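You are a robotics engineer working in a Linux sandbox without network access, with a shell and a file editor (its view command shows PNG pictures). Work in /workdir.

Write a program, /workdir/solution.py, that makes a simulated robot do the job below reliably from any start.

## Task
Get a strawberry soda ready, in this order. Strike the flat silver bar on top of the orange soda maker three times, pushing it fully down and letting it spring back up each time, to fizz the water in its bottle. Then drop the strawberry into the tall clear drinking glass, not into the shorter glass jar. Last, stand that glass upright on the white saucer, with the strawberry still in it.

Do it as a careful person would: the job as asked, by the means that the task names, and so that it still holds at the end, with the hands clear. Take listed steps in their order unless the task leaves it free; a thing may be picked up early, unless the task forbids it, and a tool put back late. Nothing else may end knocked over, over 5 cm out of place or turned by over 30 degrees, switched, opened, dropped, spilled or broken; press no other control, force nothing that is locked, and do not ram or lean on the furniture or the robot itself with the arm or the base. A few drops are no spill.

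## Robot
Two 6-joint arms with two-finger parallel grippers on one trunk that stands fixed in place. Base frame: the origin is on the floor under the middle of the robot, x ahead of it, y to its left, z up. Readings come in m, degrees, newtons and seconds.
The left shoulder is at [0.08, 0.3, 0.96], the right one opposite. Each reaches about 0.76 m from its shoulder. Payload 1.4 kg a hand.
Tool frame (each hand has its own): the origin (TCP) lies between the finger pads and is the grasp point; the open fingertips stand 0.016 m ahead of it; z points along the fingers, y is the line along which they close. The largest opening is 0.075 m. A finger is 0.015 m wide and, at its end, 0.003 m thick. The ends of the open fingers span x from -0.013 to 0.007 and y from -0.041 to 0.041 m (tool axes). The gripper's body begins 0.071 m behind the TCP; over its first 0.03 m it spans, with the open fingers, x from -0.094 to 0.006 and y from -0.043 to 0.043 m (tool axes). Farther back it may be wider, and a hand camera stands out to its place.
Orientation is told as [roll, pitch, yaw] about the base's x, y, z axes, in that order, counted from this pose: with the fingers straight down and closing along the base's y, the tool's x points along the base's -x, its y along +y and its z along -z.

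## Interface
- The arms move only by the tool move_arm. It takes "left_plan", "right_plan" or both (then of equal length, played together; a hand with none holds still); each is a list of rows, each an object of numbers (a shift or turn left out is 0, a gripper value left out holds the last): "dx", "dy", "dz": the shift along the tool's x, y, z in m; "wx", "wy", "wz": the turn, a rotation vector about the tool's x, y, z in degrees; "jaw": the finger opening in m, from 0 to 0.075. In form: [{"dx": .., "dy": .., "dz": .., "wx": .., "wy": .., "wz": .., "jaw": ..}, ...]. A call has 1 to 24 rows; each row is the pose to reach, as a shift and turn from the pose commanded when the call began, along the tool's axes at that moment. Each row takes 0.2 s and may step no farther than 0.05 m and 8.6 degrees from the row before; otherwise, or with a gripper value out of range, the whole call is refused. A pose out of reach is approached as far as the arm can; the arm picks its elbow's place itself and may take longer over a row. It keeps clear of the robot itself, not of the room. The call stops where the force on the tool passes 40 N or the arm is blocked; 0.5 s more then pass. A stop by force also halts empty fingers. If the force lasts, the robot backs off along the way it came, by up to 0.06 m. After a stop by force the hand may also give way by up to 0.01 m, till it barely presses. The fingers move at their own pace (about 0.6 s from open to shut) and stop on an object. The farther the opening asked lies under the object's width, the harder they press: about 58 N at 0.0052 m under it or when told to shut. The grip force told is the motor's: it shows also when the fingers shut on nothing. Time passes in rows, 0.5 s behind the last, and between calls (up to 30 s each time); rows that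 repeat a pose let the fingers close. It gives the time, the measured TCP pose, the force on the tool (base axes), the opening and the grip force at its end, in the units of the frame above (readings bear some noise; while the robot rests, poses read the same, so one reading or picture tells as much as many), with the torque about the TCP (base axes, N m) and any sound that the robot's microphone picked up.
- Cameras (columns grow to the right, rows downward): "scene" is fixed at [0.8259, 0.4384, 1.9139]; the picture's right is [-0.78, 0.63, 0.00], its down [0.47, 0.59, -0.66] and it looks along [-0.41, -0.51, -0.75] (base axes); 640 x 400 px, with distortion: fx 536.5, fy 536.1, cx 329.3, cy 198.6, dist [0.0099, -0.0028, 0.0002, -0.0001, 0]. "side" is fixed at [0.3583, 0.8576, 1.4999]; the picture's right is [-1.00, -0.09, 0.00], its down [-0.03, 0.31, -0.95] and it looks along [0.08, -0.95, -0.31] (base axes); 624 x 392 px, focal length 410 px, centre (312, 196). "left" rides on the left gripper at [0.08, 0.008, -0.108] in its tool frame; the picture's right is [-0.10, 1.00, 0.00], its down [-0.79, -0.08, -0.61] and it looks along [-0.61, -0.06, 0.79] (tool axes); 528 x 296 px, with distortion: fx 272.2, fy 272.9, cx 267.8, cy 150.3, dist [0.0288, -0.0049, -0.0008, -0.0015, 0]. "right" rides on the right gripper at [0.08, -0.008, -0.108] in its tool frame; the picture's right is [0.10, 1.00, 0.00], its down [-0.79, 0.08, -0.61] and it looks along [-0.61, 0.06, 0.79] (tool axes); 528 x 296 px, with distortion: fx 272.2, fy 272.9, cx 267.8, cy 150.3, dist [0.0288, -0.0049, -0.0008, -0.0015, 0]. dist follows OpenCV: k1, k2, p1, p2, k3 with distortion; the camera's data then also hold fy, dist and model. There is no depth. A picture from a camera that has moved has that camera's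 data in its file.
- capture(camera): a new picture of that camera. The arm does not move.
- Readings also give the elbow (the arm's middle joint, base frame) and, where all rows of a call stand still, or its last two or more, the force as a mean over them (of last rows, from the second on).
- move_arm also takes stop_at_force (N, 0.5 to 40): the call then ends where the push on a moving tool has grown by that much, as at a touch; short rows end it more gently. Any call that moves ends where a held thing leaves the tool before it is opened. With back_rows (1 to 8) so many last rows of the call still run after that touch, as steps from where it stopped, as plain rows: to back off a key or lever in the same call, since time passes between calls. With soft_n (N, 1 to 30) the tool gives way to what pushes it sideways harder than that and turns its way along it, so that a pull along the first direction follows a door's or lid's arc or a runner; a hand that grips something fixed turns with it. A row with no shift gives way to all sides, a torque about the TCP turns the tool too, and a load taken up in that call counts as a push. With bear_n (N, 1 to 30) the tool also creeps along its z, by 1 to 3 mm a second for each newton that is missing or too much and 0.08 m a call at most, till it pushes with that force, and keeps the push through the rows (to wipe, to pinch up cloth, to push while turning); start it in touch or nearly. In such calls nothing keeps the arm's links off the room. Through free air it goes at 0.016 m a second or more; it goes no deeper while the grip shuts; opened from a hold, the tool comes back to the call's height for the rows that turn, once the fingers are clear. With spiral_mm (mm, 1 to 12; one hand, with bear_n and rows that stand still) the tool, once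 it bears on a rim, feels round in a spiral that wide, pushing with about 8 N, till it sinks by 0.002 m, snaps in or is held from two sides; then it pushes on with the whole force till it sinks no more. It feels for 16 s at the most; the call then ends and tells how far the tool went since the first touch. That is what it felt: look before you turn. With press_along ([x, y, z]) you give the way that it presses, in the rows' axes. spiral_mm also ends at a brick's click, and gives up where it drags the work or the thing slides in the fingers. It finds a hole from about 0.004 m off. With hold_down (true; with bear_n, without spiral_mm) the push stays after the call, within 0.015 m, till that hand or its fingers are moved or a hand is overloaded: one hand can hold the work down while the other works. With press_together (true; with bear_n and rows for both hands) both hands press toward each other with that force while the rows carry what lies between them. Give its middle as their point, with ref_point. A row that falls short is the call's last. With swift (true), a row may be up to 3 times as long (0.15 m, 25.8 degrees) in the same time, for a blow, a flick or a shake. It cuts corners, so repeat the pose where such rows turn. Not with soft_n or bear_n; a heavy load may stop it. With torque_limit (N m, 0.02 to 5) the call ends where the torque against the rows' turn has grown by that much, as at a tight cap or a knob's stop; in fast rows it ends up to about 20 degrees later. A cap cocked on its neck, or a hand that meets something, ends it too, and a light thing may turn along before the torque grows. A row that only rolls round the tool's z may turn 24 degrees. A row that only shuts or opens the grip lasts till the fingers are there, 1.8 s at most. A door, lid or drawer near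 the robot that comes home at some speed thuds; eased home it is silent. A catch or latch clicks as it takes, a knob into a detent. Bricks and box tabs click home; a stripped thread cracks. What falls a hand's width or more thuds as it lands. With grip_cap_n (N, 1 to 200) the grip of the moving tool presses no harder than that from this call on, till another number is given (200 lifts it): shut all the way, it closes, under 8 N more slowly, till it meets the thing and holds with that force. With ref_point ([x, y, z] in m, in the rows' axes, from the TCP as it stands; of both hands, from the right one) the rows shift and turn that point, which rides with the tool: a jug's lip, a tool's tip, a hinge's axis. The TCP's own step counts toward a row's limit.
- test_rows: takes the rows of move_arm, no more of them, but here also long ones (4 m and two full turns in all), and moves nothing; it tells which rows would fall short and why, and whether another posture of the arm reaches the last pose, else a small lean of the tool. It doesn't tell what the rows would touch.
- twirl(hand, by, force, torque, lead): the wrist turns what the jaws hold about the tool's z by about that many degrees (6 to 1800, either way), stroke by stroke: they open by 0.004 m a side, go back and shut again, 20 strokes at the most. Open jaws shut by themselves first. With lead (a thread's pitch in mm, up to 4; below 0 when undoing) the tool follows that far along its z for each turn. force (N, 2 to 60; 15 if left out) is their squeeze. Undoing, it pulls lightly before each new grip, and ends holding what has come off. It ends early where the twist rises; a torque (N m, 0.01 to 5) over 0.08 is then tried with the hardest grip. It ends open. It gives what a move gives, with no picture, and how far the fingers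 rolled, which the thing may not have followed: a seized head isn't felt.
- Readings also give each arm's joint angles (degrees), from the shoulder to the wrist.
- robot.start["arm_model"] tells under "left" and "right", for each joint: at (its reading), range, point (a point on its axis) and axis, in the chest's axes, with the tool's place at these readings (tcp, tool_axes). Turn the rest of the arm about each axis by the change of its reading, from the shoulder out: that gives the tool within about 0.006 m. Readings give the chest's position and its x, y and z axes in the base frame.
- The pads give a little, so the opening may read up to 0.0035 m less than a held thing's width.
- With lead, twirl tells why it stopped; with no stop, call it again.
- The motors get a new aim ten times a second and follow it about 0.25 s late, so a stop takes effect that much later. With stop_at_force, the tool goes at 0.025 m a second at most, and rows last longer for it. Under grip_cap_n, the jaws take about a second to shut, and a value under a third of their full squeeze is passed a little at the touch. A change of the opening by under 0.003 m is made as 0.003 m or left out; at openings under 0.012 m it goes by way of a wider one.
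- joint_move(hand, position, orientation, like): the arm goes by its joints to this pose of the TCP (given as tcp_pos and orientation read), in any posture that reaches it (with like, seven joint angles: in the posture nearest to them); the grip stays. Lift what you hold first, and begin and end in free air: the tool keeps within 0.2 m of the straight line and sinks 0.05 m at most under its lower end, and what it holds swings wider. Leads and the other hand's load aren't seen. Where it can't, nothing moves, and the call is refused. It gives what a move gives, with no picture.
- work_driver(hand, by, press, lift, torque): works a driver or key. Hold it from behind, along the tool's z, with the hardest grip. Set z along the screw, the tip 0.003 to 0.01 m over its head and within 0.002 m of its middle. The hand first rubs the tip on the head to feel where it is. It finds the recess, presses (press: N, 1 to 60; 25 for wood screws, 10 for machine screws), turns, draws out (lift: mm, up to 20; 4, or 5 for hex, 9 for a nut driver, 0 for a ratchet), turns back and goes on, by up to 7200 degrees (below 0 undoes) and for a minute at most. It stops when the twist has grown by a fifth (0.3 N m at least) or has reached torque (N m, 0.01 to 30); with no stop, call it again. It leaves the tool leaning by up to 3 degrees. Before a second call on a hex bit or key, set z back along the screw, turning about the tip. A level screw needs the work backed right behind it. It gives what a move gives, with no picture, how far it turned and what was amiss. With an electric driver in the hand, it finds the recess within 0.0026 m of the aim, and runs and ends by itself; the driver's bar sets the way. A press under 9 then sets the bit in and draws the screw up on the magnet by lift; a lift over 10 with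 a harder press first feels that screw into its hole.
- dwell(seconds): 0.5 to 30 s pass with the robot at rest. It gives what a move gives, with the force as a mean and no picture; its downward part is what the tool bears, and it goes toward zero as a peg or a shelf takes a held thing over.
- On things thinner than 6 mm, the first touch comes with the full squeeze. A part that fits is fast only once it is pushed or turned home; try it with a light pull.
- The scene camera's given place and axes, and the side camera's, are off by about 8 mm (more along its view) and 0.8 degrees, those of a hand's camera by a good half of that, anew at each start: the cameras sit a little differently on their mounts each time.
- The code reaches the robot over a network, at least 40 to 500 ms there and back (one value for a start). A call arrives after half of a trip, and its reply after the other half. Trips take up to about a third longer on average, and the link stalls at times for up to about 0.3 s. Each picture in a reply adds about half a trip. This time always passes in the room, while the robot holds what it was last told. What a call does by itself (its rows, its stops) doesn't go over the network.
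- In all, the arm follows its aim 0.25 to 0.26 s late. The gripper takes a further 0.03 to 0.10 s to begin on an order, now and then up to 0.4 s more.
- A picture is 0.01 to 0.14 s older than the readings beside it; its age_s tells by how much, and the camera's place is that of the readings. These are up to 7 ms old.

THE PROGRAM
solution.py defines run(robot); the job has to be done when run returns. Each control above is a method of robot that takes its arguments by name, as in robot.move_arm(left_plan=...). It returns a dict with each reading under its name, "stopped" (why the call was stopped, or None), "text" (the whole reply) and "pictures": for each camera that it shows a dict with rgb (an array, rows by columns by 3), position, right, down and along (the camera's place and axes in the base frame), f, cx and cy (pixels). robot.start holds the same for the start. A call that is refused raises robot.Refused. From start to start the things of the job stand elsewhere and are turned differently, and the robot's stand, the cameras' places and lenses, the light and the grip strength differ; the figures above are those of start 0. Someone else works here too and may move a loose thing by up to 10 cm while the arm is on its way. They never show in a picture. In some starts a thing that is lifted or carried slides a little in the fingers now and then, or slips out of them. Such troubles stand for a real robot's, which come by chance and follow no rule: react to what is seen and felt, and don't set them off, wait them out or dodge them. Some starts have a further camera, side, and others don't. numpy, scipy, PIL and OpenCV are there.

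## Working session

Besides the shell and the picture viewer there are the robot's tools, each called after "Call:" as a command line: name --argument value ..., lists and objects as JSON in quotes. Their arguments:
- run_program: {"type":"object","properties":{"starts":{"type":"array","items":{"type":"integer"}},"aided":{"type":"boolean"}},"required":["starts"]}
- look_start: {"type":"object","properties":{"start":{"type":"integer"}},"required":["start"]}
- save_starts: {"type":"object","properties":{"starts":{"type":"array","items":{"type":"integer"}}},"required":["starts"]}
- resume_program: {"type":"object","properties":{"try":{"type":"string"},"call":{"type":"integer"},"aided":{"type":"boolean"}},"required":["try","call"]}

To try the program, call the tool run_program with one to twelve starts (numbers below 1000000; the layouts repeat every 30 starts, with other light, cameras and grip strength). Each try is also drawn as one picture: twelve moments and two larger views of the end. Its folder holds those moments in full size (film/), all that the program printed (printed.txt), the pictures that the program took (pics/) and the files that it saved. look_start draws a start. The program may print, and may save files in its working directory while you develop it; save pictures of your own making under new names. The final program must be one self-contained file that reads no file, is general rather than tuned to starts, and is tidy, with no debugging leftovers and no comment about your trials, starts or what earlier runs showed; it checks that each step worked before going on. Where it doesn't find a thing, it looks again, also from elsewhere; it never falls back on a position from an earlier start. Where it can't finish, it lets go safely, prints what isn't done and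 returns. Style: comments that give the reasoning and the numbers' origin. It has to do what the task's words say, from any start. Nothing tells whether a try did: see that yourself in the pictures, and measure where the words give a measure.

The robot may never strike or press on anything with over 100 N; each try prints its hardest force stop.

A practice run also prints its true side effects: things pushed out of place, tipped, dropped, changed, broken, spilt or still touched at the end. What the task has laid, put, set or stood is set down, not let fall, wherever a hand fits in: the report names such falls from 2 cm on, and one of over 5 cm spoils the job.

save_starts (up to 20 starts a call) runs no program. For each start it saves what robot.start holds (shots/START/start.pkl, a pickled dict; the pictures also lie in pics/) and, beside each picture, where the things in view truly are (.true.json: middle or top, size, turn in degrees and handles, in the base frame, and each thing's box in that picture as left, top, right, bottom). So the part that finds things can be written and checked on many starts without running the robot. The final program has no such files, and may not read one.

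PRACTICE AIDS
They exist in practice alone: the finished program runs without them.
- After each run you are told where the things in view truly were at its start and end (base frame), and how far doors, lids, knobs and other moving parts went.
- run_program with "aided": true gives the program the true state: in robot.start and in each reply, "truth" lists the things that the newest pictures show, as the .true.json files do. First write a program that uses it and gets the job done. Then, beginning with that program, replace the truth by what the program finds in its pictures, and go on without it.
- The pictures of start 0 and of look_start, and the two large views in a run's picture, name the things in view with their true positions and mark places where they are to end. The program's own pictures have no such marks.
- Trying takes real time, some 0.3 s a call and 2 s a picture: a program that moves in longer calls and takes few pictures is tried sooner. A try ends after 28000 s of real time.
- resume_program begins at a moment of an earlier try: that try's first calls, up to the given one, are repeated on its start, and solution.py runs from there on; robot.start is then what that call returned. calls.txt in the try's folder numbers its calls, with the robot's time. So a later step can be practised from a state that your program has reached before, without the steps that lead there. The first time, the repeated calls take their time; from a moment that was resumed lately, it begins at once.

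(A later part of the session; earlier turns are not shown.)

```bash
cd /workdir/dev; ls; wc -l p*.py; cat build.sh; cat p3_arm.py
```

```text
build.sh
common.py
devtail.py
e1.py
e2.py
e3.py
e4.py
e5.py
ed.py
ev.pkl
ev.py
evs.py
explib.py
f1.py
f2.py
force.py
force2.py
force3.py
force4.py
log.py
m0.png
m1.png
m2.png
m3.png
m4.png
mk2.py
mkreplay.py
mkset.py
mods.py
o.png
o1.png
o2.png
old
p0_head.py
p1_vis.py
p2_find.py
p3_arm.py
p4_job.py
replay72.py
rig12.py
rig13.py
rig14.py
rig15.py
rig16.py
rig17.py
rig18.py
rig19.py
rig20.py
rig21.py
rig22.py
rig23.py
rig24.py
rig25.py
rig26.py
rig27.py
rig28.py
rig29.py
rig30.py
rigtail.py
sets
sets.py
show.py
showlog.py
summ.py
t1.py
t10.py
t100.py
t101.py
t102.py
t11.py
t12.py
t13.py
t14.py
t15.py
t16.py
t17.py
t18.py
t19.py
t2.py
t20.py
t21.py
t22.pkl
t22.py
t23.py
t24.py
t25.py
t26.py
t27.py
t28.py
t29.py
t3.py
t30.py
t31.py
t32.py
t33.py
t34.py
t35.py
t4.py
t40.py
t41.py
t42.py
t43.py
t44.py
t45.py
t46.py
t47.py
t48.py
t5.py
t50.py
t51.py
t52.py
t53.py
t54.py
t55.py
t56.py
t57.py
t58.py
t59.py
t6.py
t60.py
t61.py
t62.py
t63.py
t64.py
t65.py
t66.py
t67.py
t68.py
t69.py
t7.py
t70.py
t71.py
t72.py
t73.py
t8.py
t80.py
t81.py
t9.py
t90.pkl
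t90.py
t91.py
t92.py
t93.py
t94.py
t95.py
t96.py
t97.py
t98.py
t99.py
tl.py
v0.py
v1.py
v2.py
v3.py
x1.py
x_head.py
x_tail.py
z.png
   48 p0_head.py
  110 p1_vis.py
  282 p2_find.py
  270 p3_arm.py
  643 p4_job.py
 1353 total
#!/bin/bash
# dev: with harness;  final: without
cd /workdir/dev
if [ "$1" = final ]; then cat p[0-9]_*.py | grep -v '#DEV' > ../solution.py; else cat p[0-9]_*.py devtail.py > ../solution.py; fi
python3 -c "import ast;ast.parse(open('/workdir/solution.py').read())" && wc -l ../solution.py


# ---------------------------------------------------------------------------------------------
# The arms. A hand's pose is (place of the TCP, tool axes as columns).
# ---------------------------------------------------------------------------------------------

FINGERS_DOWN = np.diag([-1.0, 1.0, -1.0])
CAMERA_AT = np.array([0.08, 0.0, -0.108])  # tool frame
TRAVEL_HEIGHT = 1.055                      # of the TCP: the fingertips pass 0.04 over the glass
WIDE_OPEN = 0.075

# From the robot's arm_model: first axis to shoulder, upper arm, forearm (set off from the elbow's
# zero by BEND), the link between the wrist's pitch and yaw, and that yaw axis in the tool frame.
SHOULDER, UPPER_ARM, FOREARM, BEND, WRIST_LINK = 0.02, 0.264, 0.2522, np.radians(13.76), 0.074
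WRIST_AT = np.array([-0.0438, 0.0, -0.1664])
# Joint ranges, less room for the corrections that come on top of a plan.
JOINTS_LOW = np.radians([-100, -70, 35, -83, -75, -108])
JOINTS_HIGH = np.radians([100, 105, 163, 83, 75, 108])
STRETCHED = 45  # with its elbow at less, the arm is all but straight, and the hand lags its readings by a second

# One finger as the hand's camera sees it: (x, y beyond its inner face, z) in the tool frame.
FINGER_INNER = np.array([(-0.004, 0.0004, 0.016), (-0.013, -0.0012, 0.0), (-0.024, -0.0004, -0.0125),
                         (-0.035, 0.0012, -0.025), (-0.06, 0.0016, -0.04)])
FINGER_OUTER = np.array([(0.004, 0.0046, 0.015), (0.0045, 0.0066, 0.0), (0.005, 0.0122, -0.02),
                         (0.006, 0.0198, -0.04)])
FINGER_TIP = np.array([(0.003, 0.0, 0.016), (0.003, 0.003, 0.016)])
FINGER_ROOT = np.array([(x, y, -0.06) for x in (0.007, -0.08) for y in (0.0, 0.026)])


def toward(heading):
    return np.array([np.cos(np.radians(heading)), np.sin(np.radians(heading)), 0.0])


def attitude(heading, tilt):
    """Tool axes with a level grip, the fingers raised by `tilt` degrees from down toward `heading`."""
    return Rotation.from_euler("ZY", [heading, -tilt], degrees=True).as_matrix() @ FINGERS_DOWN


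def heading_and_tilt(axes):
    heading = np.degrees(np.arctan2(-axes[0, 1], axes[1, 1]))
    return heading, np.degrees(np.arctan2(axes[:, 2] @ toward(heading), -axes[2, 2]))


def turn_between(axes, other):
    """The rotation vector from one set of axes to another, in the former."""
    return Rotation.from_matrix(axes.T @ other).as_rotvec()


def straight(start, end, pace):
    """Poses on a straight line, at most `pace` apart and turning 190 degrees for each m of it."""
    turn = turn_between(start[1], end[1])
    count = int(np.ceil(max(np.linalg.norm(end[0] - start[0]), 0.3 * np.linalg.norm(turn), 1e-6) / pace))
    return [(start[0] + part * (end[0] - start[0]), start[1] @ Rotation.from_rotvec(part * turn).as_matrix())
            for part in np.arange(1, count + 1) / count]


def along(corners, count):
    """Evenly spaced points of a broken line."""
    way = np.r_[0, np.cumsum(np.linalg.norm(np.diff(corners, axis=0), axis=1))]
    return np.stack([np.interp(np.linspace(0, way[-1], count), way, column) for column in corners.T], 1)


def on_fingers(points, gap):
    """Points of the one finger, placed on each of the two."""
    return [(points + [0, gap / 2, 0]) * [1, hand, 1] for hand in (1, -1)]


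def hand_points(gap):
    """Points all over the hand, in the tool frame: fingers, body and wrist, camera on its stalk."""
    finger = np.vstack([along(FINGER_INNER, 9), along(FINGER_OUTER, 7), FINGER_ROOT])
    body = list(itertools.product(np.linspace(-0.094, 0.006, 6), np.linspace(-0.05, 0.05, 5), (-0.071, -0.1, -0.14)))
    stalk = along(np.array([(0.0, 0.0, -0.12), CAMERA_AT]), 5)
    return np.vstack([*on_fingers(finger, gap), body, stalk, block(CAMERA_AT - 0.02, CAMERA_AT + 0.02, 0.01)])


class Setback(Exception):
    """This attempt has failed; the step starts again from a fresh look."""


class Arm:
    """One arm. Its joints are soft, so it keeps apart what it was told (aim) and where it is."""

    def __init__(self, robot, side):
        self.robot, self.side, self.base = robot, side, BASES[side]
        self.outward = 1 if side == "left" else -1
        self.mount_error = np.zeros(3)  # where the camera sits, less where it is said to; tool frame
        self.load = None                # the name of what it holds
        self.read(robot.start)
        self.aim = self.place, self.axes

    def read(self, reply):
        self.place = np.array(reply[self.side + "_tcp_pos"], float)
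        self.axes = Rotation.from_euler("xyz", reply[self.side + "_orientation"], degrees=True).as_matrix() @ FINGERS_DOWN
        self.gap, self.squeeze = reply[self.side + "_finger_gap"], reply[self.side + "_grasp_force"]

    # Geometry

    def heading_to(self, place):
        return np.degrees(np.arctan2(place[1] - self.base[1], place[0] - self.base[0]))

    def joints(self, place, axes):
        """Joint angles for a pose, elbow up. Beyond reach, those of the stretched arm."""
        wrist, fingers = place + axes @ WRIST_AT - self.base, axes[:, 2]
        out = unit(flat(wrist))
        across = np.cross(UP, out)
        pitch = np.arctan2(fingers @ out, fingers[2]) % (2 * np.pi)
        link = np.sin(pitch) * out + np.cos(pitch) * UP
        ahead, above = wrist @ out - WRIST_LINK * np.sin(pitch) - SHOULDER, wrist[2] - WRIST_LINK * np.cos(pitch)
        elbow = np.arccos(np.clip((ahead ** 2 + above ** 2 - UPPER_ARM ** 2 - FOREARM ** 2)
                                  / (2 * UPPER_ARM * FOREARM), -1, 1))
        shoulder = np.arctan2(ahead, above) - np.arctan2(FOREARM * np.sin(elbow), UPPER_ARM + FOREARM * np.cos(elbow))
        yaw = np.arcsin(np.clip(fingers @ across, -1, 1))
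        unrolled = across * np.cos(yaw) - link * np.sin(yaw)
        roll = np.arctan2(np.cross(unrolled, axes[:, 1]) @ fingers, unrolled @ axes[:, 1])
        return np.array([np.arctan2(out[1], out[0]), shoulder, elbow + BEND, pitch - shoulder - elbow - BEND, yaw, roll])

    def pose_at(self, joints):
        swing, shoulder, elbow, wrist, yaw, roll = joints
        out = toward(np.degrees(swing))
        upper, fore, link = (np.sin(angle) * out + np.cos(angle) * UP
                             for angle in (shoulder, shoulder + elbow - BEND, shoulder + elbow + wrist))
        fingers = link * np.cos(yaw) + np.cross(UP, out) * np.sin(yaw)
        unrolled = np.cross(UP, out) * np.cos(yaw) - link * np.sin(yaw)
        closing = unrolled * np.cos(roll) + np.cross(fingers, unrolled) * np.sin(roll)
        axes = np.stack([np.cross(closing, fingers), closing, fingers], 1)
        return self.base + SHOULDER * out + UPPER_ARM * upper + FOREARM * fore + WRIST_LINK * link - axes @ WRIST_AT, axes

    def elbow(self, place, axes):
        return np.degrees(self.joints(place, axes)[2])

    def reaches(self, place, axes):
        joints = self.joints(place, axes)
        return bool(np.all((JOINTS_LOW < joints) & (joints < JOINTS_HIGH)))

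    def steepest(self, place, heading, least_tilt):
        """The pose here with the least tilt that is in reach (raised fingers reach farther), or None."""
        poses = ((place, attitude(heading, tilt)) for tilt in np.arange(least_tilt, 121, 5))
        return next((pose for pose in poses if self.reaches(*pose) and self.elbow(*pose) > STRETCHED), None)

    def over(self, place, axes):
        """The pose at travelling height straight above this one, or None."""
        heading, tilt = heading_and_tilt(axes)
        return (self.steepest(flat(place) + TRAVEL_HEIGHT * UP, heading, tilt)
                or self.steepest(flat(place) + TRAVEL_HEIGHT * UP, self.heading_to(place), 20))

    def drawn_in(self, heading):
        """A pose from which the arm can swing round clear of all that stands on the counter."""
        return self.base + 0.25 * toward(heading) + 0.15 * UP, attitude(heading, 25)

    # Moving

    def follow(self, poses, jaw=None, **options):
        """Aim at the poses in turn, and give the last reply. Only a blow may end in a stop."""
        for first in range(0, len(poses), 24):
            batch, (origin, axes) = poses[first:first + 24], self.aim
            rows = [dict(zip(("dx", "dy", "dz", "wx", "wy", "wz"),
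                             map(float, [*axes.T @ (place - origin), *np.degrees(turn_between(axes, turned))])),
                         **({} if jaw is None else {"jaw": float(jaw)})) for place, turned in batch]
            reply = self.robot.move_arm(**{self.side + "_plan": rows}, **options)
            self.read(reply)
            # After a stop, or a row that fell short, the robot aims at where the hand has got to.
            cut_short = reply["stopped"] or "out of reach" in reply["text"]
            self.aim = (self.place, self.axes) if cut_short else batch[-1]
            # Fingers that have lost their load shut further or go slack (they then read 0.3 N at most).
            if self.load and (self.gap < self.held_gap - 0.01 or self.squeeze < 0.5):
                lost, self.load = self.load, None
                raise Setback(f"the {lost} slipped out of the fingers")
            if reply["stopped"] and not options.get("swift"):
                raise Setback(reply["stopped"])
        return reply

    def hang_free(self):
        """In free air a hand rests within 0.008 and 0.025 rad of its aim; any more is our error since a stop."""
        turn = Rotation.from_rotvec(np.clip(turn_between(self.axes, self.aim[1]), -0.025, 0.025))
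        self.aim = self.place + np.clip(self.aim[0] - self.place, -0.008, 0.008), self.axes @ turn.as_matrix()

    def line(self, place, axes, pace=0.03, **options):
        return self.follow(straight(self.aim, (place, axes), pace), **options)

    def swing(self, place, axes, pace=0.04, **options):
        """Go by even turns of the joints: unlike a straight line, that never leaves the arm's reach."""
        start, end = self.joints(*self.aim), self.joints(place, axes)
        for count in itertools.count(1):
            poses = [self.aim] + [self.pose_at(joints) for joints in np.linspace(start, end, count + 1)[1:]]
            if all(len(straight(a, b, pace)) == 1 for a, b in zip(poses, poses[1:])):
                return self.follow(poses[1:], **options)

    def glide(self, place, axes, **options):
        """Go straight, which keeps the height and stays over the counter, if all the way is in reach."""
        in_reach = all(self.reaches(*pose) for pose in straight(self.aim, (place, axes), 0.03))
        return (self.line if in_reach else self.swing)(place, axes, **options)

    def shift(self, place, axes=None, pace=0.02, **options):
        """Move the aim by what the hand lacks to this pose, which makes up for its sag."""
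        turned = self.aim[1] if axes is None else axes @ self.axes.T @ self.aim[1]
        return self.line(self.aim[0] + place - self.place, turned, pace, **options)

    def settle(self, place, axes=None, within=0.002):
        """Shift till the hand is there. Friction swallows small moves, but a turn back may go twice too far."""
        lack = np.zeros(3)
        for _ in range(6):
            before, lack = lack, place - self.place
            if np.linalg.norm(lack) > within:
                self.shift(self.place + (lack / 2 if lack @ before < 0 else lack), axes)

    def grip(self, name, force, least, most):
        """Shut the fingers on a thing whose width is between `least` and `most`."""
        self.follow([self.aim], 0.0, grip_cap_n=force)
        note(name, 'gap', self.gap)  #DEV
        if not least < self.gap < most:
            raise Setback(f"the fingers missed the {name}")
        self.load, self.held_gap = name, self.gap

    def pinch(self, name, force, least, most):
        """Take a soft thing lightly, whose width is between `least` and `most`.

        The fingers move by 0.003 or not at all, whatever the cap on their force. When they rest on a
        thing and are still short of their aim, they make such a step, which crushes it. So they are
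        never aimed under the width that it may have, and a hold gets no new order. As they end up to
        0.0015 to either side of their aim, one closing in four or so then holds it.
        """
        afar = self.gap
        for attempt in range(40):
            with contextlib.suppress(Setback):  # a grip this light may be reported as lost while it holds
                self.follow([self.aim], most, grip_cap_n=force)
            note(name, 'gap', most, self.gap, self.squeeze)  #DEV
            if self.squeeze > 2:
                self.load, self.held_gap = name, self.gap
                return
            most = min(most, self.gap + 0.0004 * self.squeeze)  # thing and pads give less than this for each N
            self.release(afar - 0.001 * (attempt % 4))          # the next steps then end elsewhere
            if most < least:
                break
        raise Setback(f"the fingers missed the {name}")

    def release(self, jaw):
        self.load = None
        self.follow([self.aim], jaw)

    # Seeing

    def snapshot(self):
        if self.elbow(self.place, self.axes) < STRETCHED + 5:
            self.read(self.robot.dwell(seconds=1.0))
        return self.robot.capture(camera=self.side)["pictures"][self.side], self.place, self.axes, self.gap

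    def view(self, picture, place, axes, gap):
        picture = {**picture, "position": picture["position"] + axes @ self.mount_error}
        view = View(picture, doubt=0.055)  # the hand is turned 2 to 6 degrees off its reading
        for finger in on_fingers(np.vstack([FINGER_INNER, FINGER_OUTER, FINGER_ROOT]), gap):
            view.hide(place + finger @ axes.T)
        return view

    def look(self):
        return self.view(*self.snapshot())

    def calibrate(self, snapshots):
        """Find where the camera sits on the hand, from the edges of the dark fingers."""
        views = [(View(picture), *rest) for picture, *rest in snapshots]
        edges = ((along(FINGER_INNER, 16), (0, 1, 0)), (along(FINGER_OUTER, 20), (0, -1, 0)),
                 (along(FINGER_TIP, 3), (0, 0, -1)))

        def score(errors, width):
            steps = [view.step("light", view.edge(place + (points - errors[:, None]) @ axes.T,
                                                  axes @ (np.array(inward) * [1, hand, 1])), width)
                     for view, place, axes, gap in views for curve, inward in edges
                     for hand, points in zip((1, -1), on_fingers(curve, gap))]
            return np.tanh(-np.nan_to_num(np.hstack(steps)) / 0.8).mean(1)

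        self.mount_error = refine(score, [np.zeros(3)], [0.006] * 3, [8, 4, 2, 1.5])[0]
```

```bash
cd /workdir/dev; sed -n 1,420p p4_job.py
```

```text
# ---------------------------------------------------------------------------------------------
# The job
# ---------------------------------------------------------------------------------------------

class Unfinished(Exception):
    """The job can't be taken further."""


MAKER, BERRY, GLASS, SAUCER = "soda maker", "strawberry", "glass", "saucer"
FINDERS = {MAKER: find_makers, BERRY: find_berries, GLASS: find_glasses, SAUCER: find_saucers}
ENOUGH = {MAKER: 0.55, BERRY: 0.5, GLASS: 0.37, SAUCER: 0.4}  # the least scores that count as seen
SIZES = {GLASS: (GLASS_RADIUS, GLASS_HEIGHT), SAUCER: (SAUCER_RADIUS, SAUCER_HEIGHT)}
COUNTER_MIDDLE = np.array([0.5, 0.0, COUNTER])
NUDGED = 0.14  # how far from its last place a thing is sought: someone's 0.1 m, and our own error

BERRY_JAW = 0.049                           # leaves 0.011 a side
BERRY_PAD = np.array([-0.001, 0.0, 0.008])  # the spot of the pads that takes the berry; tool frame
BERRY_WAIST = 0.013                         # its height then, which leaves the tips 0.004 off the counter
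GLASS_WAIST = 0.062  # over the glass's centre of weight, and the gripper's body clears the rim by 0.012
CARRY_LIFT = SAUCER_HEIGHT + 0.015  # clears the saucer, yet a glass that slides right down is still held


@dataclass
class Hold:
    """How the glass sits in the hand."""
    foot: np.ndarray     # its foot, in the tool frame
    tilt: float          # the hand's tilt that keeps it upright
    berry: float = None  # how high over the foot the top of the berry in it was first seen
    slid: float = 0.0
    setbacks: int = 0

    def pose(self, place, heading):
        """The hand's pose that has the glass upright with its foot at this place."""
        axes = attitude(heading, self.tilt)
        return place - axes @ self.foot, axes

    def watch(self, arm):
        """Follow the glass as it slides. That hardly shows on the glass, but well on the berry in it."""
        view, foot = arm.look(), arm.place + arm.axes @ self.foot
        ray = over_berry(view)
        level = view.eye[2] + apart(view.eye, foot) * ray[2] / np.linalg.norm(flat(ray)) - foot[2]
        if self.berry is None:
            self.berry = level
        self.foot = self.foot + (level - self.berry) * UP @ arm.axes
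        note('watch', level - self.berry, self.foot, arm.gap, view=view, found=[])  #DEV
        self.slid += self.berry - level
        # Held near its rim, the glass hangs askew by up to 12 degrees; so it is put down and gripped anew.
        if self.slid > 0.01:
            self.slid = 0.0
            raise Setback("the glass has slid in the fingers")


class Job:
    def __init__(self, robot):
        self.robot = robot
        self.arms = [Arm(robot, side) for side in BASES]
        self.working = None  # the arm that is out; the other is parked
        self.places = {}     # where each thing was last seen
        self.sought = set(FINDERS)  # the things that are yet to be found, or found again
        self.leads = {}      # where the last survey puts those
        self.surveys = 0
        self.swerve = 0      # degrees by which the hand heads off the straight way to a thing
        self.strikes = 0
        self.misses = []     # the headings from which the berry, as it lies now, has been missed
        self.handled = False  # whether the fingers have been at the berry
        self.berry_in = False
        self.at_glass = False  # whether the working hand's fingers are at or round the glass
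        self.hold = None

    # Getting about

    def rise(self, arm):
        for _ in range(2):
            if arm.place[2] < TRAVEL_HEIGHT - 0.025:
                arm.line(*(arm.over(arm.place, arm.axes) or arm.drawn_in(arm.heading_to(arm.place))))
            arm.hang_free()

    def park(self):
        arm = self.working
        self.rise(arm)
        arm.swing(*arm.drawn_in(arm.heading_to(arm.place)))
        arm.swing(*arm.drawn_in(35 * arm.outward))
        self.working = None

    def travel(self, arm, place, axes, jaw=WIDE_OPEN):
        """Take a hand to a pose at travelling height or above."""
        if self.working not in (None, arm):
            self.park()
        self.working = arm
        self.rise(arm)
        here, there = arm.heading_to(arm.place), arm.heading_to(place)
        if max(arm.place[2], place[2]) > TRAVEL_HEIGHT + 0.1:  # to or from the bar
            arm.swing(*arm.drawn_in(here))
            arm.swing(*arm.drawn_in(there))
        arm.glide(place, axes, jaw=None if arm.load else jaw)

    def nearest(self, place):
        return min(self.arms, key=lambda arm: apart(arm.base, place))

    def clearance(self, arm, poses, gap, foot, *others):
        """The least room between the hand at these poses and the appliances, its own arm or these things.

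        The counter is taken to be level with the foot that the poses aim at, as that errs with them.
        """
        maker = self.places[MAKER]
        # Upright cylinders, as (place, radius, height over the counter): the soda maker's plate, bottle
        # and column, its neighbours in the row of appliances, and the arm's own post.
        around = [(maker + [-0.05, 0, 0], 0.095, 0.02), (maker + [-0.05, 0, 0], 0.055, 0.365),
                  (maker + [0.06, 0, 0], 0.06, 0.365), (maker + [0, 0.35, 0], 0.15, 0.365),
                  (maker + [0, -0.35, 0], 0.15, 0.365), (arm.base, 0.05, 0.35)]
        around += [(self.places[name], *SIZES[name]) for name in others]
        points = np.vstack([place + hand_points(gap) @ axes.T for place, axes in poses])
        return min(np.maximum(apart(points, place) - radius, points[:, 2] - foot[2] - height).min()
                   for place, radius, height in around)

    def free_spots(self, *others):
        """Places clear of these things and as far out as glass and saucer, from the middle outward."""
        ahead = (self.places[GLASS][0] + self.places[SAUCER][0]) / 2
        spots = (np.array([ahead, aside, COUNTER]) for aside in sorted(np.arange(-0.3, 0.31, 0.02), key=abs))
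        return [spot for spot in spots if all(apart(spot, self.places[name]) > 0.13 for name in others)]

    # Looking

    def survey(self):
        """Sweep the counter with each hand's camera, and list where the things may be."""
        views = []
        for arm in self.arms:
            snapshots = []
            for heading in ((10, -20, -45), (25, -5, -33))[self.surveys % 2]:
                self.travel(arm, *arm.drawn_in(heading * arm.outward))
                snapshots.append(arm.snapshot())
            # Each pose of the arms hides another part of the counter from the fixed cameras.
            views += [View(self.robot.capture(camera=camera)["pictures"][camera])
                      for camera in ("scene", "side") if camera in self.robot.start["pictures"]]
            if not self.surveys:
                arm.calibrate(snapshots)
            views += [arm.view(*snapshot) for snapshot in snapshots]
        self.surveys += 1
        for view in views: note('survey', view=view, found=[])  #DEV
        for name in self.sought:
            seen = [sighting for view in views for sighting in FINDERS[name](view, COUNTER_MIDDLE, 0.6)
                    if sighting.score > ENOUGH[name] and self.may_be(name, view, sighting)]
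            self.leads[name] = self.agree(seen, ENOUGH[name])
        note('leads', self.leads)  #DEV

    def in_front(self, name, place):
        """Loose things stand before the row of appliances, whose jugs and bottles look much like the glass."""
        return name == MAKER or MAKER in self.sought or place[0] < self.places[MAKER][0] - 0.12

    def may_be(self, name, view, sighting):
        """Rule out look-alikes. A glass that is seen again where it just was needn't be told from the jar."""
        return self.in_front(name, sighting.place) and not (name == GLASS and name in self.sought
                                                            and is_jar(view, sighting))

    @staticmethod
    def agree(sightings, enough):
        """Places that the sightings point to, those with the most support first."""
        places = np.array([sighting.place for sighting in sightings]).reshape(-1, 3)
        weights = np.array([max(sighting.score - enough, 0) ** 2 for sighting in sightings])
        close = apart(places[:, None], places[None]) < 0.06
        leads = []
        while weights.any() and len(leads) < 3:
            members = close[np.argmax(close @ weights)]
            leads.append(flat(np.average(places, 0, weights * members)) + COUNTER * UP)
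            weights[members] = 0
        return leads

    def vantage(self, arm, name, place):
        """A pose whose camera has the thing whole in view, between and just under the fingertips."""
        heading = arm.heading_to(place) + self.swerve
        if name == MAKER:
            return arm.steepest(place + BAR_END - 0.24 * toward(heading) - 0.04 * UP, heading, 50) or arm.drawn_in(heading)
        middle, off_fingers = (GLASS_HEIGHT / 2, 24 if arm.load else 28) if name == GLASS else (0.015, 23)
        for tilt in range(15, 56, 5):
            axes = attitude(heading, tilt)
            camera = axes @ CAMERA_AT
            back = (TRAVEL_HEIGHT + camera[2] - COUNTER - middle) * np.tan(np.radians(tilt + off_fingers))
            pose = flat(place - camera) - back * toward(heading) + TRAVEL_HEIGHT * UP, axes
            if arm.reaches(*pose):
                return pose
        return arm.drawn_in(heading)

    def spot(self, view, name, near, reach=NUDGED):
        """The thing in this picture, or None. Its place is kept."""
        found = [sighting for sighting in FINDERS[name](view, near, reach) if self.may_be(name, view, sighting)]
        note(name, [(s.place.round(3).tolist(), round(s.score, 2), round(s.share, 2)) for s in found[:2]], view=view, found=found)  #DEV
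        found = rescue(view, name, near, reach, found)  #DEV
        if not found or found[0].score < ENOUGH[name] * max(found[0].share, 0.45):
            # What lies behind a clear or white thing may hide it, so the next look is from elsewhere.
            self.swerve = {0: 20, 20: -20, -20: 0}[self.swerve]
            return None
        self.places[name] = found[0].place
        self.sought.discard(name)
        return found[0]

    def expect(self, view, name, near, within):
        """The thing, which has to be where the move that is under way was planned for."""
        seen = self.spot(view, name, near)
        if not seen or apart(seen.place, near) > within:
            raise Setback(f"the {name} isn't where it was")
        return seen

    def guesses(self, name):
        """Where to look for a thing: at its last place, then where one survey after another points."""
        last = self.places.get(name)
        if last is not None:
            yield last
            yield last - 0.08 * unit(flat(last - self.nearest(last).base))  # it may lie under the hand
        for _ in range(2):
            self.sought.add(name)
            if name not in self.leads:
                self.survey()
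            for lead in self.leads.pop(name):
                self.sought.add(name)
                if self.in_front(name, lead):
                    yield lead

    def inspect(self, name, arm=None):
        """Go and see the thing from close by. Gives its sighting and the view."""
        for guess in self.guesses(name):
            for _ in range(3):
                looker = arm or self.nearest(guess)
                self.travel(looker, *self.vantage(looker, name, guess))
                view = looker.look()
                seen = self.spot(view, name, guess)
                if not seen:
                    break
                if apart(seen.place, guess) < 0.035:
                    return seen, view
                guess = seen.place
        raise Unfinished(f"the {name} is nowhere to be seen")

    def get_ready(self):
        for arm in self.arms:
            # The hands may hang in front of the counter's edge, so first straight up.
            arm.line(flat(arm.place) - [0.005, 0, 0] + max(arm.place[2], 1.01) * UP, attitude(0, 5))
            self.working = arm
            self.park()
        for name in (MAKER, SAUCER, BERRY, GLASS):
            self.inspect(name)
        return True

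    # Fizzing

    def fizz(self):
        maker, _ = self.inspect(MAKER)
        arm, heading = self.working, self.working.heading_to(maker.point(BAR_END))
        # A second look from just before the bar, where the hand's wrong tilt hardly matters.
        before = arm.steepest(maker.point(BAR_END) - 0.11 * toward(heading) - 0.015 * UP, heading, 65)
        if before is None:
            raise Setback("the bar is out of reach")
        arm.swing(*before, jaw=0.05)
        bar = self.expect(arm.look(), MAKER, maker.place, 0.06).point(BAR_END)
        # The fingers point a little up, so that their flat undersides meet the bar at its very end.
        # They start 0.048 over it and overlap it by 0.034; for more reach they point higher and overlap less.
        for beyond, tilt in (*itertools.product([0.008], (100, 105, 110, 115)), (0.002, 115), (-0.004, 115), (-0.004, 120)):
            place, axes = bar + beyond * toward(heading) + 0.048 * UP, attitude(heading, tilt)
            if arm.elbow(place, axes) > STRETCHED:
                break
        note('beyond', beyond, tilt)  #DEV
        # Nearly shut, so that the bar can't pass between them; and at their height before they go over it.
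        arm.glide(place - 0.08 * toward(heading), axes, jaw=0.02)
        arm.settle(place - 0.05 * toward(heading), within=0.008)
        try:
            arm.settle(place, within=0.008)
            while self.strikes < 3:
                self.strike(arm, place, axes)
        finally:
            arm.shift(arm.place - 0.08 * toward(heading), pace=0.03)
        return True

    def strike(self, arm, place, axes):
        """One blow, from this pose down to the bar's stop and up again."""
        heading, tilt = heading_and_tilt(axes)
        note('up', arm.place - place, 'lever', lever())  #DEV
        # The bar clicks halfway, and stops 0.02 down, where it needs some 5 N. The soft arm gives that
        # only when held back by up to 0.07, while it yields backward and its wrist by 12 degrees.
        # So it is aimed 0.08 past the stop, and it is no mishap if it then calls itself blocked.
        # Three rows make 0.22 m/s; with two, the hand meets the stop with over 40 N.
        down = arm.aim[0] - 0.13 * UP + 0.012 * toward(heading), attitude(heading, tilt - 12)
        replies = [arm.follow(straight(arm.aim, down, 0.055), swift=True)]
        note('strike', tilt, arm.place - place, 'lever', lever())  #DEV
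        if arm.place[2] < place[2] - 0.095:
            raise Setback("the fingers went past the bar")
        if not replies[0]["stopped"] and arm.place[2] < down[0][2] + 0.078:
            replies.append(arm.follow([(flat(down[0]) + (arm.place[2] - 0.088) * UP, down[1])], swift=True))
            note('deeper', arm.place - place, 'lever', lever())  #DEV
        clicked = any("click" in reply["text"] for reply in replies)
        self.strikes += clicked
        # Back at the height at which they came in, the fingers leave the bar free to spring right up.
        arm.line(place + 0.01 * UP, axes, pace=0.045)
        arm.hang_free()
        arm.settle(place, within=0.008)
        if not clicked:
            raise Setback("the bar didn't click")

    # The strawberry

    def plan_berry_grip(self, arms, berry):
        """The best (arm, gripping pose, pose just before it) that keeps the hand off the other things."""
        others = [GLASS, SAUCER] if apart(berry, self.places[SAUCER]) > SAUCER_RADIUS else [GLASS]
        best, least = None, np.inf
        # Tilted by over 45 degrees, the hand's camera would be down on the counter.
        for arm, swerve, tilt in itertools.product(arms, range(-105, 106, 15), range(0, 46, 5)):
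            heading = arm.heading_to(berry) + swerve
            axes = attitude(heading, tilt)
            grip = berry + BERRY_WAIST * UP - axes @ BERRY_PAD, axes
            before = grip[0] - 0.04 * axes[:, 2], axes
            cost = (abs(swerve) / 90 + abs(tilt - 20) / 30 + max(65 - arm.elbow(*grip), 0) / 30
                    + 5 * max(apart(arm.base, self.places[GLASS]) - 0.5, 0)
                    + sum(1.5 * max(np.cos(np.radians(2 * (heading - miss))), 0) for miss in self.misses))
            if cost > least or not (arm.reaches(*grip) and arm.reaches(*before) and arm.over(*before)):
                continue
            way = [grip, *straight(grip, before, 0.02), *straight(before, arm.over(*before), 0.03)]
            room = self.clearance(arm, way, BERRY_JAW, berry, *others)
            cost += 100 * max(0.025 - room, 0)
            if room > 0.002 and cost < least:
                best, least = (arm, grip, before), cost
        return best

    @staticmethod
    def straddle(arm, goal, sag):
        """Lower the open fingers round the berry, and end with their tips just clear of the counter."""
        # Straight down for the last bit, as tips that meet the counter while going forward wedge.
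        arm.settle(goal + 0.012 * UP, within=0.003)
        # In free air the aim sinks up to 0.009 more than the hand does; well beyond that, the tips have touched.
        for _ in range(9):
            if arm.place[2] > goal[2] - 0.004 and arm.aim[0][2] - arm.place[2] > sag - 0.011:
                arm.shift(arm.place - 0.004 * UP)
        # Fingers that shut on the counter jam and then lurch, which crushes the berry. A light touch
        # can't be felt, but a hand that has risen by more than its links flex is free.
        lowest = arm.place[2]
        note('lowest', arm.place - goal, arm.aim[0][2] - arm.place[2] - sag)  #DEV
        for _ in range(16):
            if arm.place[2] > lowest + 0.0008:
                return
            arm.shift(arm.place + 0.002 * UP)
        raise Setback("the hand is caught")

    def pick_berry(self):
        plan = self.plan_berry_grip(self.arms, self.places[BERRY])
        berry = self.inspect(BERRY, plan and plan[0])[0].place
        if apart(berry, self.places[GLASS]) < GLASS_RADIUS:
            raise Setback("the strawberry seems to be in the glass after all")
        plan = self.plan_berry_grip([self.working], berry) or self.plan_berry_grip(self.arms, berry)
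        # Once dropped or pushed it lies on its side, and rolls away unless taken from above.
        if plan is None or self.handled and apart(berry, self.places[GLASS]) < 0.11:
            self.put_glass_aside()
            raise Setback("the glass was in the way")
        arm, grip, before = plan
        note('berry plan', arm.side, heading_and_tilt(grip[1]), arm.heading_to(grip[0]))  #DEV
        self.travel(arm, *arm.over(*before), jaw=BERRY_JAW)
        arm.line(before[0] + 0.01 * UP, before[1])
        sag = arm.aim[0][2] - arm.place[2]
        goal = grip[0] + self.expect(arm.look(), BERRY, berry, 0.03).place - berry
        arm.settle(goal - 0.025 * grip[1][:, 2], within=0.004)
        self.misses.append(heading_and_tilt(grip[1])[0])
        # Two good looks from this close agree within 0.006; more means that one of them has misjudged it.
        goal = grip[0] + self.expect(arm.look(), BERRY, berry + goal - grip[0], 0.008).place - berry
        # To the pads it is 0.0263 across as it stands, and up to 0.0305 once it has been pushed over.
        widest, self.handled = 0.0305 if self.handled else 0.0263, True
        self.straddle(arm, goal, sag)
        note('straddle', arm.place - goal)  #DEV
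        arm.pinch(BERRY, 5, 0.02, widest)  # 5 N is under the 7 N that would dent it
        # Held by its ends it tends to squirt out, so other headings are tried first.
        if arm.gap > 0.028 and len(self.misses) < 3:
            arm.release(BERRY_JAW)
            raise Setback("the strawberry lies lengthwise between the fingers")
        # It goes straight up at first, for the counter's edge may be close behind it.
        arm.shift(arm.place + 0.03 * UP, pace=0.015)
        self.misses = []

    def lay_berry(self, arm, spots):
        """Lay the berry on the first of these spots that the hand gets at."""
        for spot in spots:
            plan = self.plan_berry_grip([arm], spot)
            if plan:
                _, grip, before = plan
                self.travel(arm, *arm.over(*before))
                arm.line(*before)
                arm.settle(grip[0] + 0.006 * UP, within=0.004)
                arm.release(BERRY_JAW)
                self.places[BERRY] = spot
                return
        raise Unfinished("there is no room to lay the strawberry down")

    def release_berry(self, arm):
        """Bring the berry just over the rim and let go, if the glass is still seen under it."""
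        glass, _ = self.inspect(GLASS, arm)
        heading = arm.heading_to(glass.place) + self.swerve
        # At 25 degrees or more, the gripper's body hardly juts out beyond the glass.
        pose = arm.steepest(flat(glass.point(GLASS_HEIGHT * UP)) + (TRAVEL_HEIGHT + 0.01) * UP, heading, 25)
        if pose is None or heading_and_tilt(pose[1])[1] > 75:
            self.lay_berry(arm, self.free_spots(GLASS, SAUCER))
            raise Setback("the glass is out of this arm's reach")
        arm.glide(*pose)
        arm.settle(glass.point((GLASS_HEIGHT + 0.035) * UP) - arm.axes @ BERRY_PAD, within=0.003)
        glass = self.expect(arm.look(), GLASS, glass.place, 0.025)
        arm.settle(glass.point((GLASS_HEIGHT + 0.035) * UP) - arm.axes @ BERRY_PAD, within=0.005)
        arm.release(arm.gap + 0.015)

    def see_berry_in(self, glass, view):
        self.berry_in = False
        for berry in find_berries(view, glass.place, 0.1):
            # Where the line of sight meets the level at which a berry lies in the glass. Inside,
            # that is within 0.014 of the axis; outside, 0.036 or more from it.
            ray, up = berry.place + BERRY_RADIUS * UP - view.eye, glass.axes[:, 2]
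            middle = glass.point((GLASS_FLOOR + BERRY_RADIUS) * UP)
            off = np.linalg.norm(view.eye + ray * ((middle - view.eye) @ up) / (ray @ up) - middle)
            note('in glass?', off, berry.score)  #DEV
            if off < 0.026 and berry.score > 0.3:
                self.berry_in, self.places[BERRY] = True, glass.place
        return self.berry_in

    def drop_berry(self):
        arm = next((arm for arm in self.arms if arm.load), None)
        if arm is None:
            if self.see_berry_in(*self.inspect(GLASS)):
```

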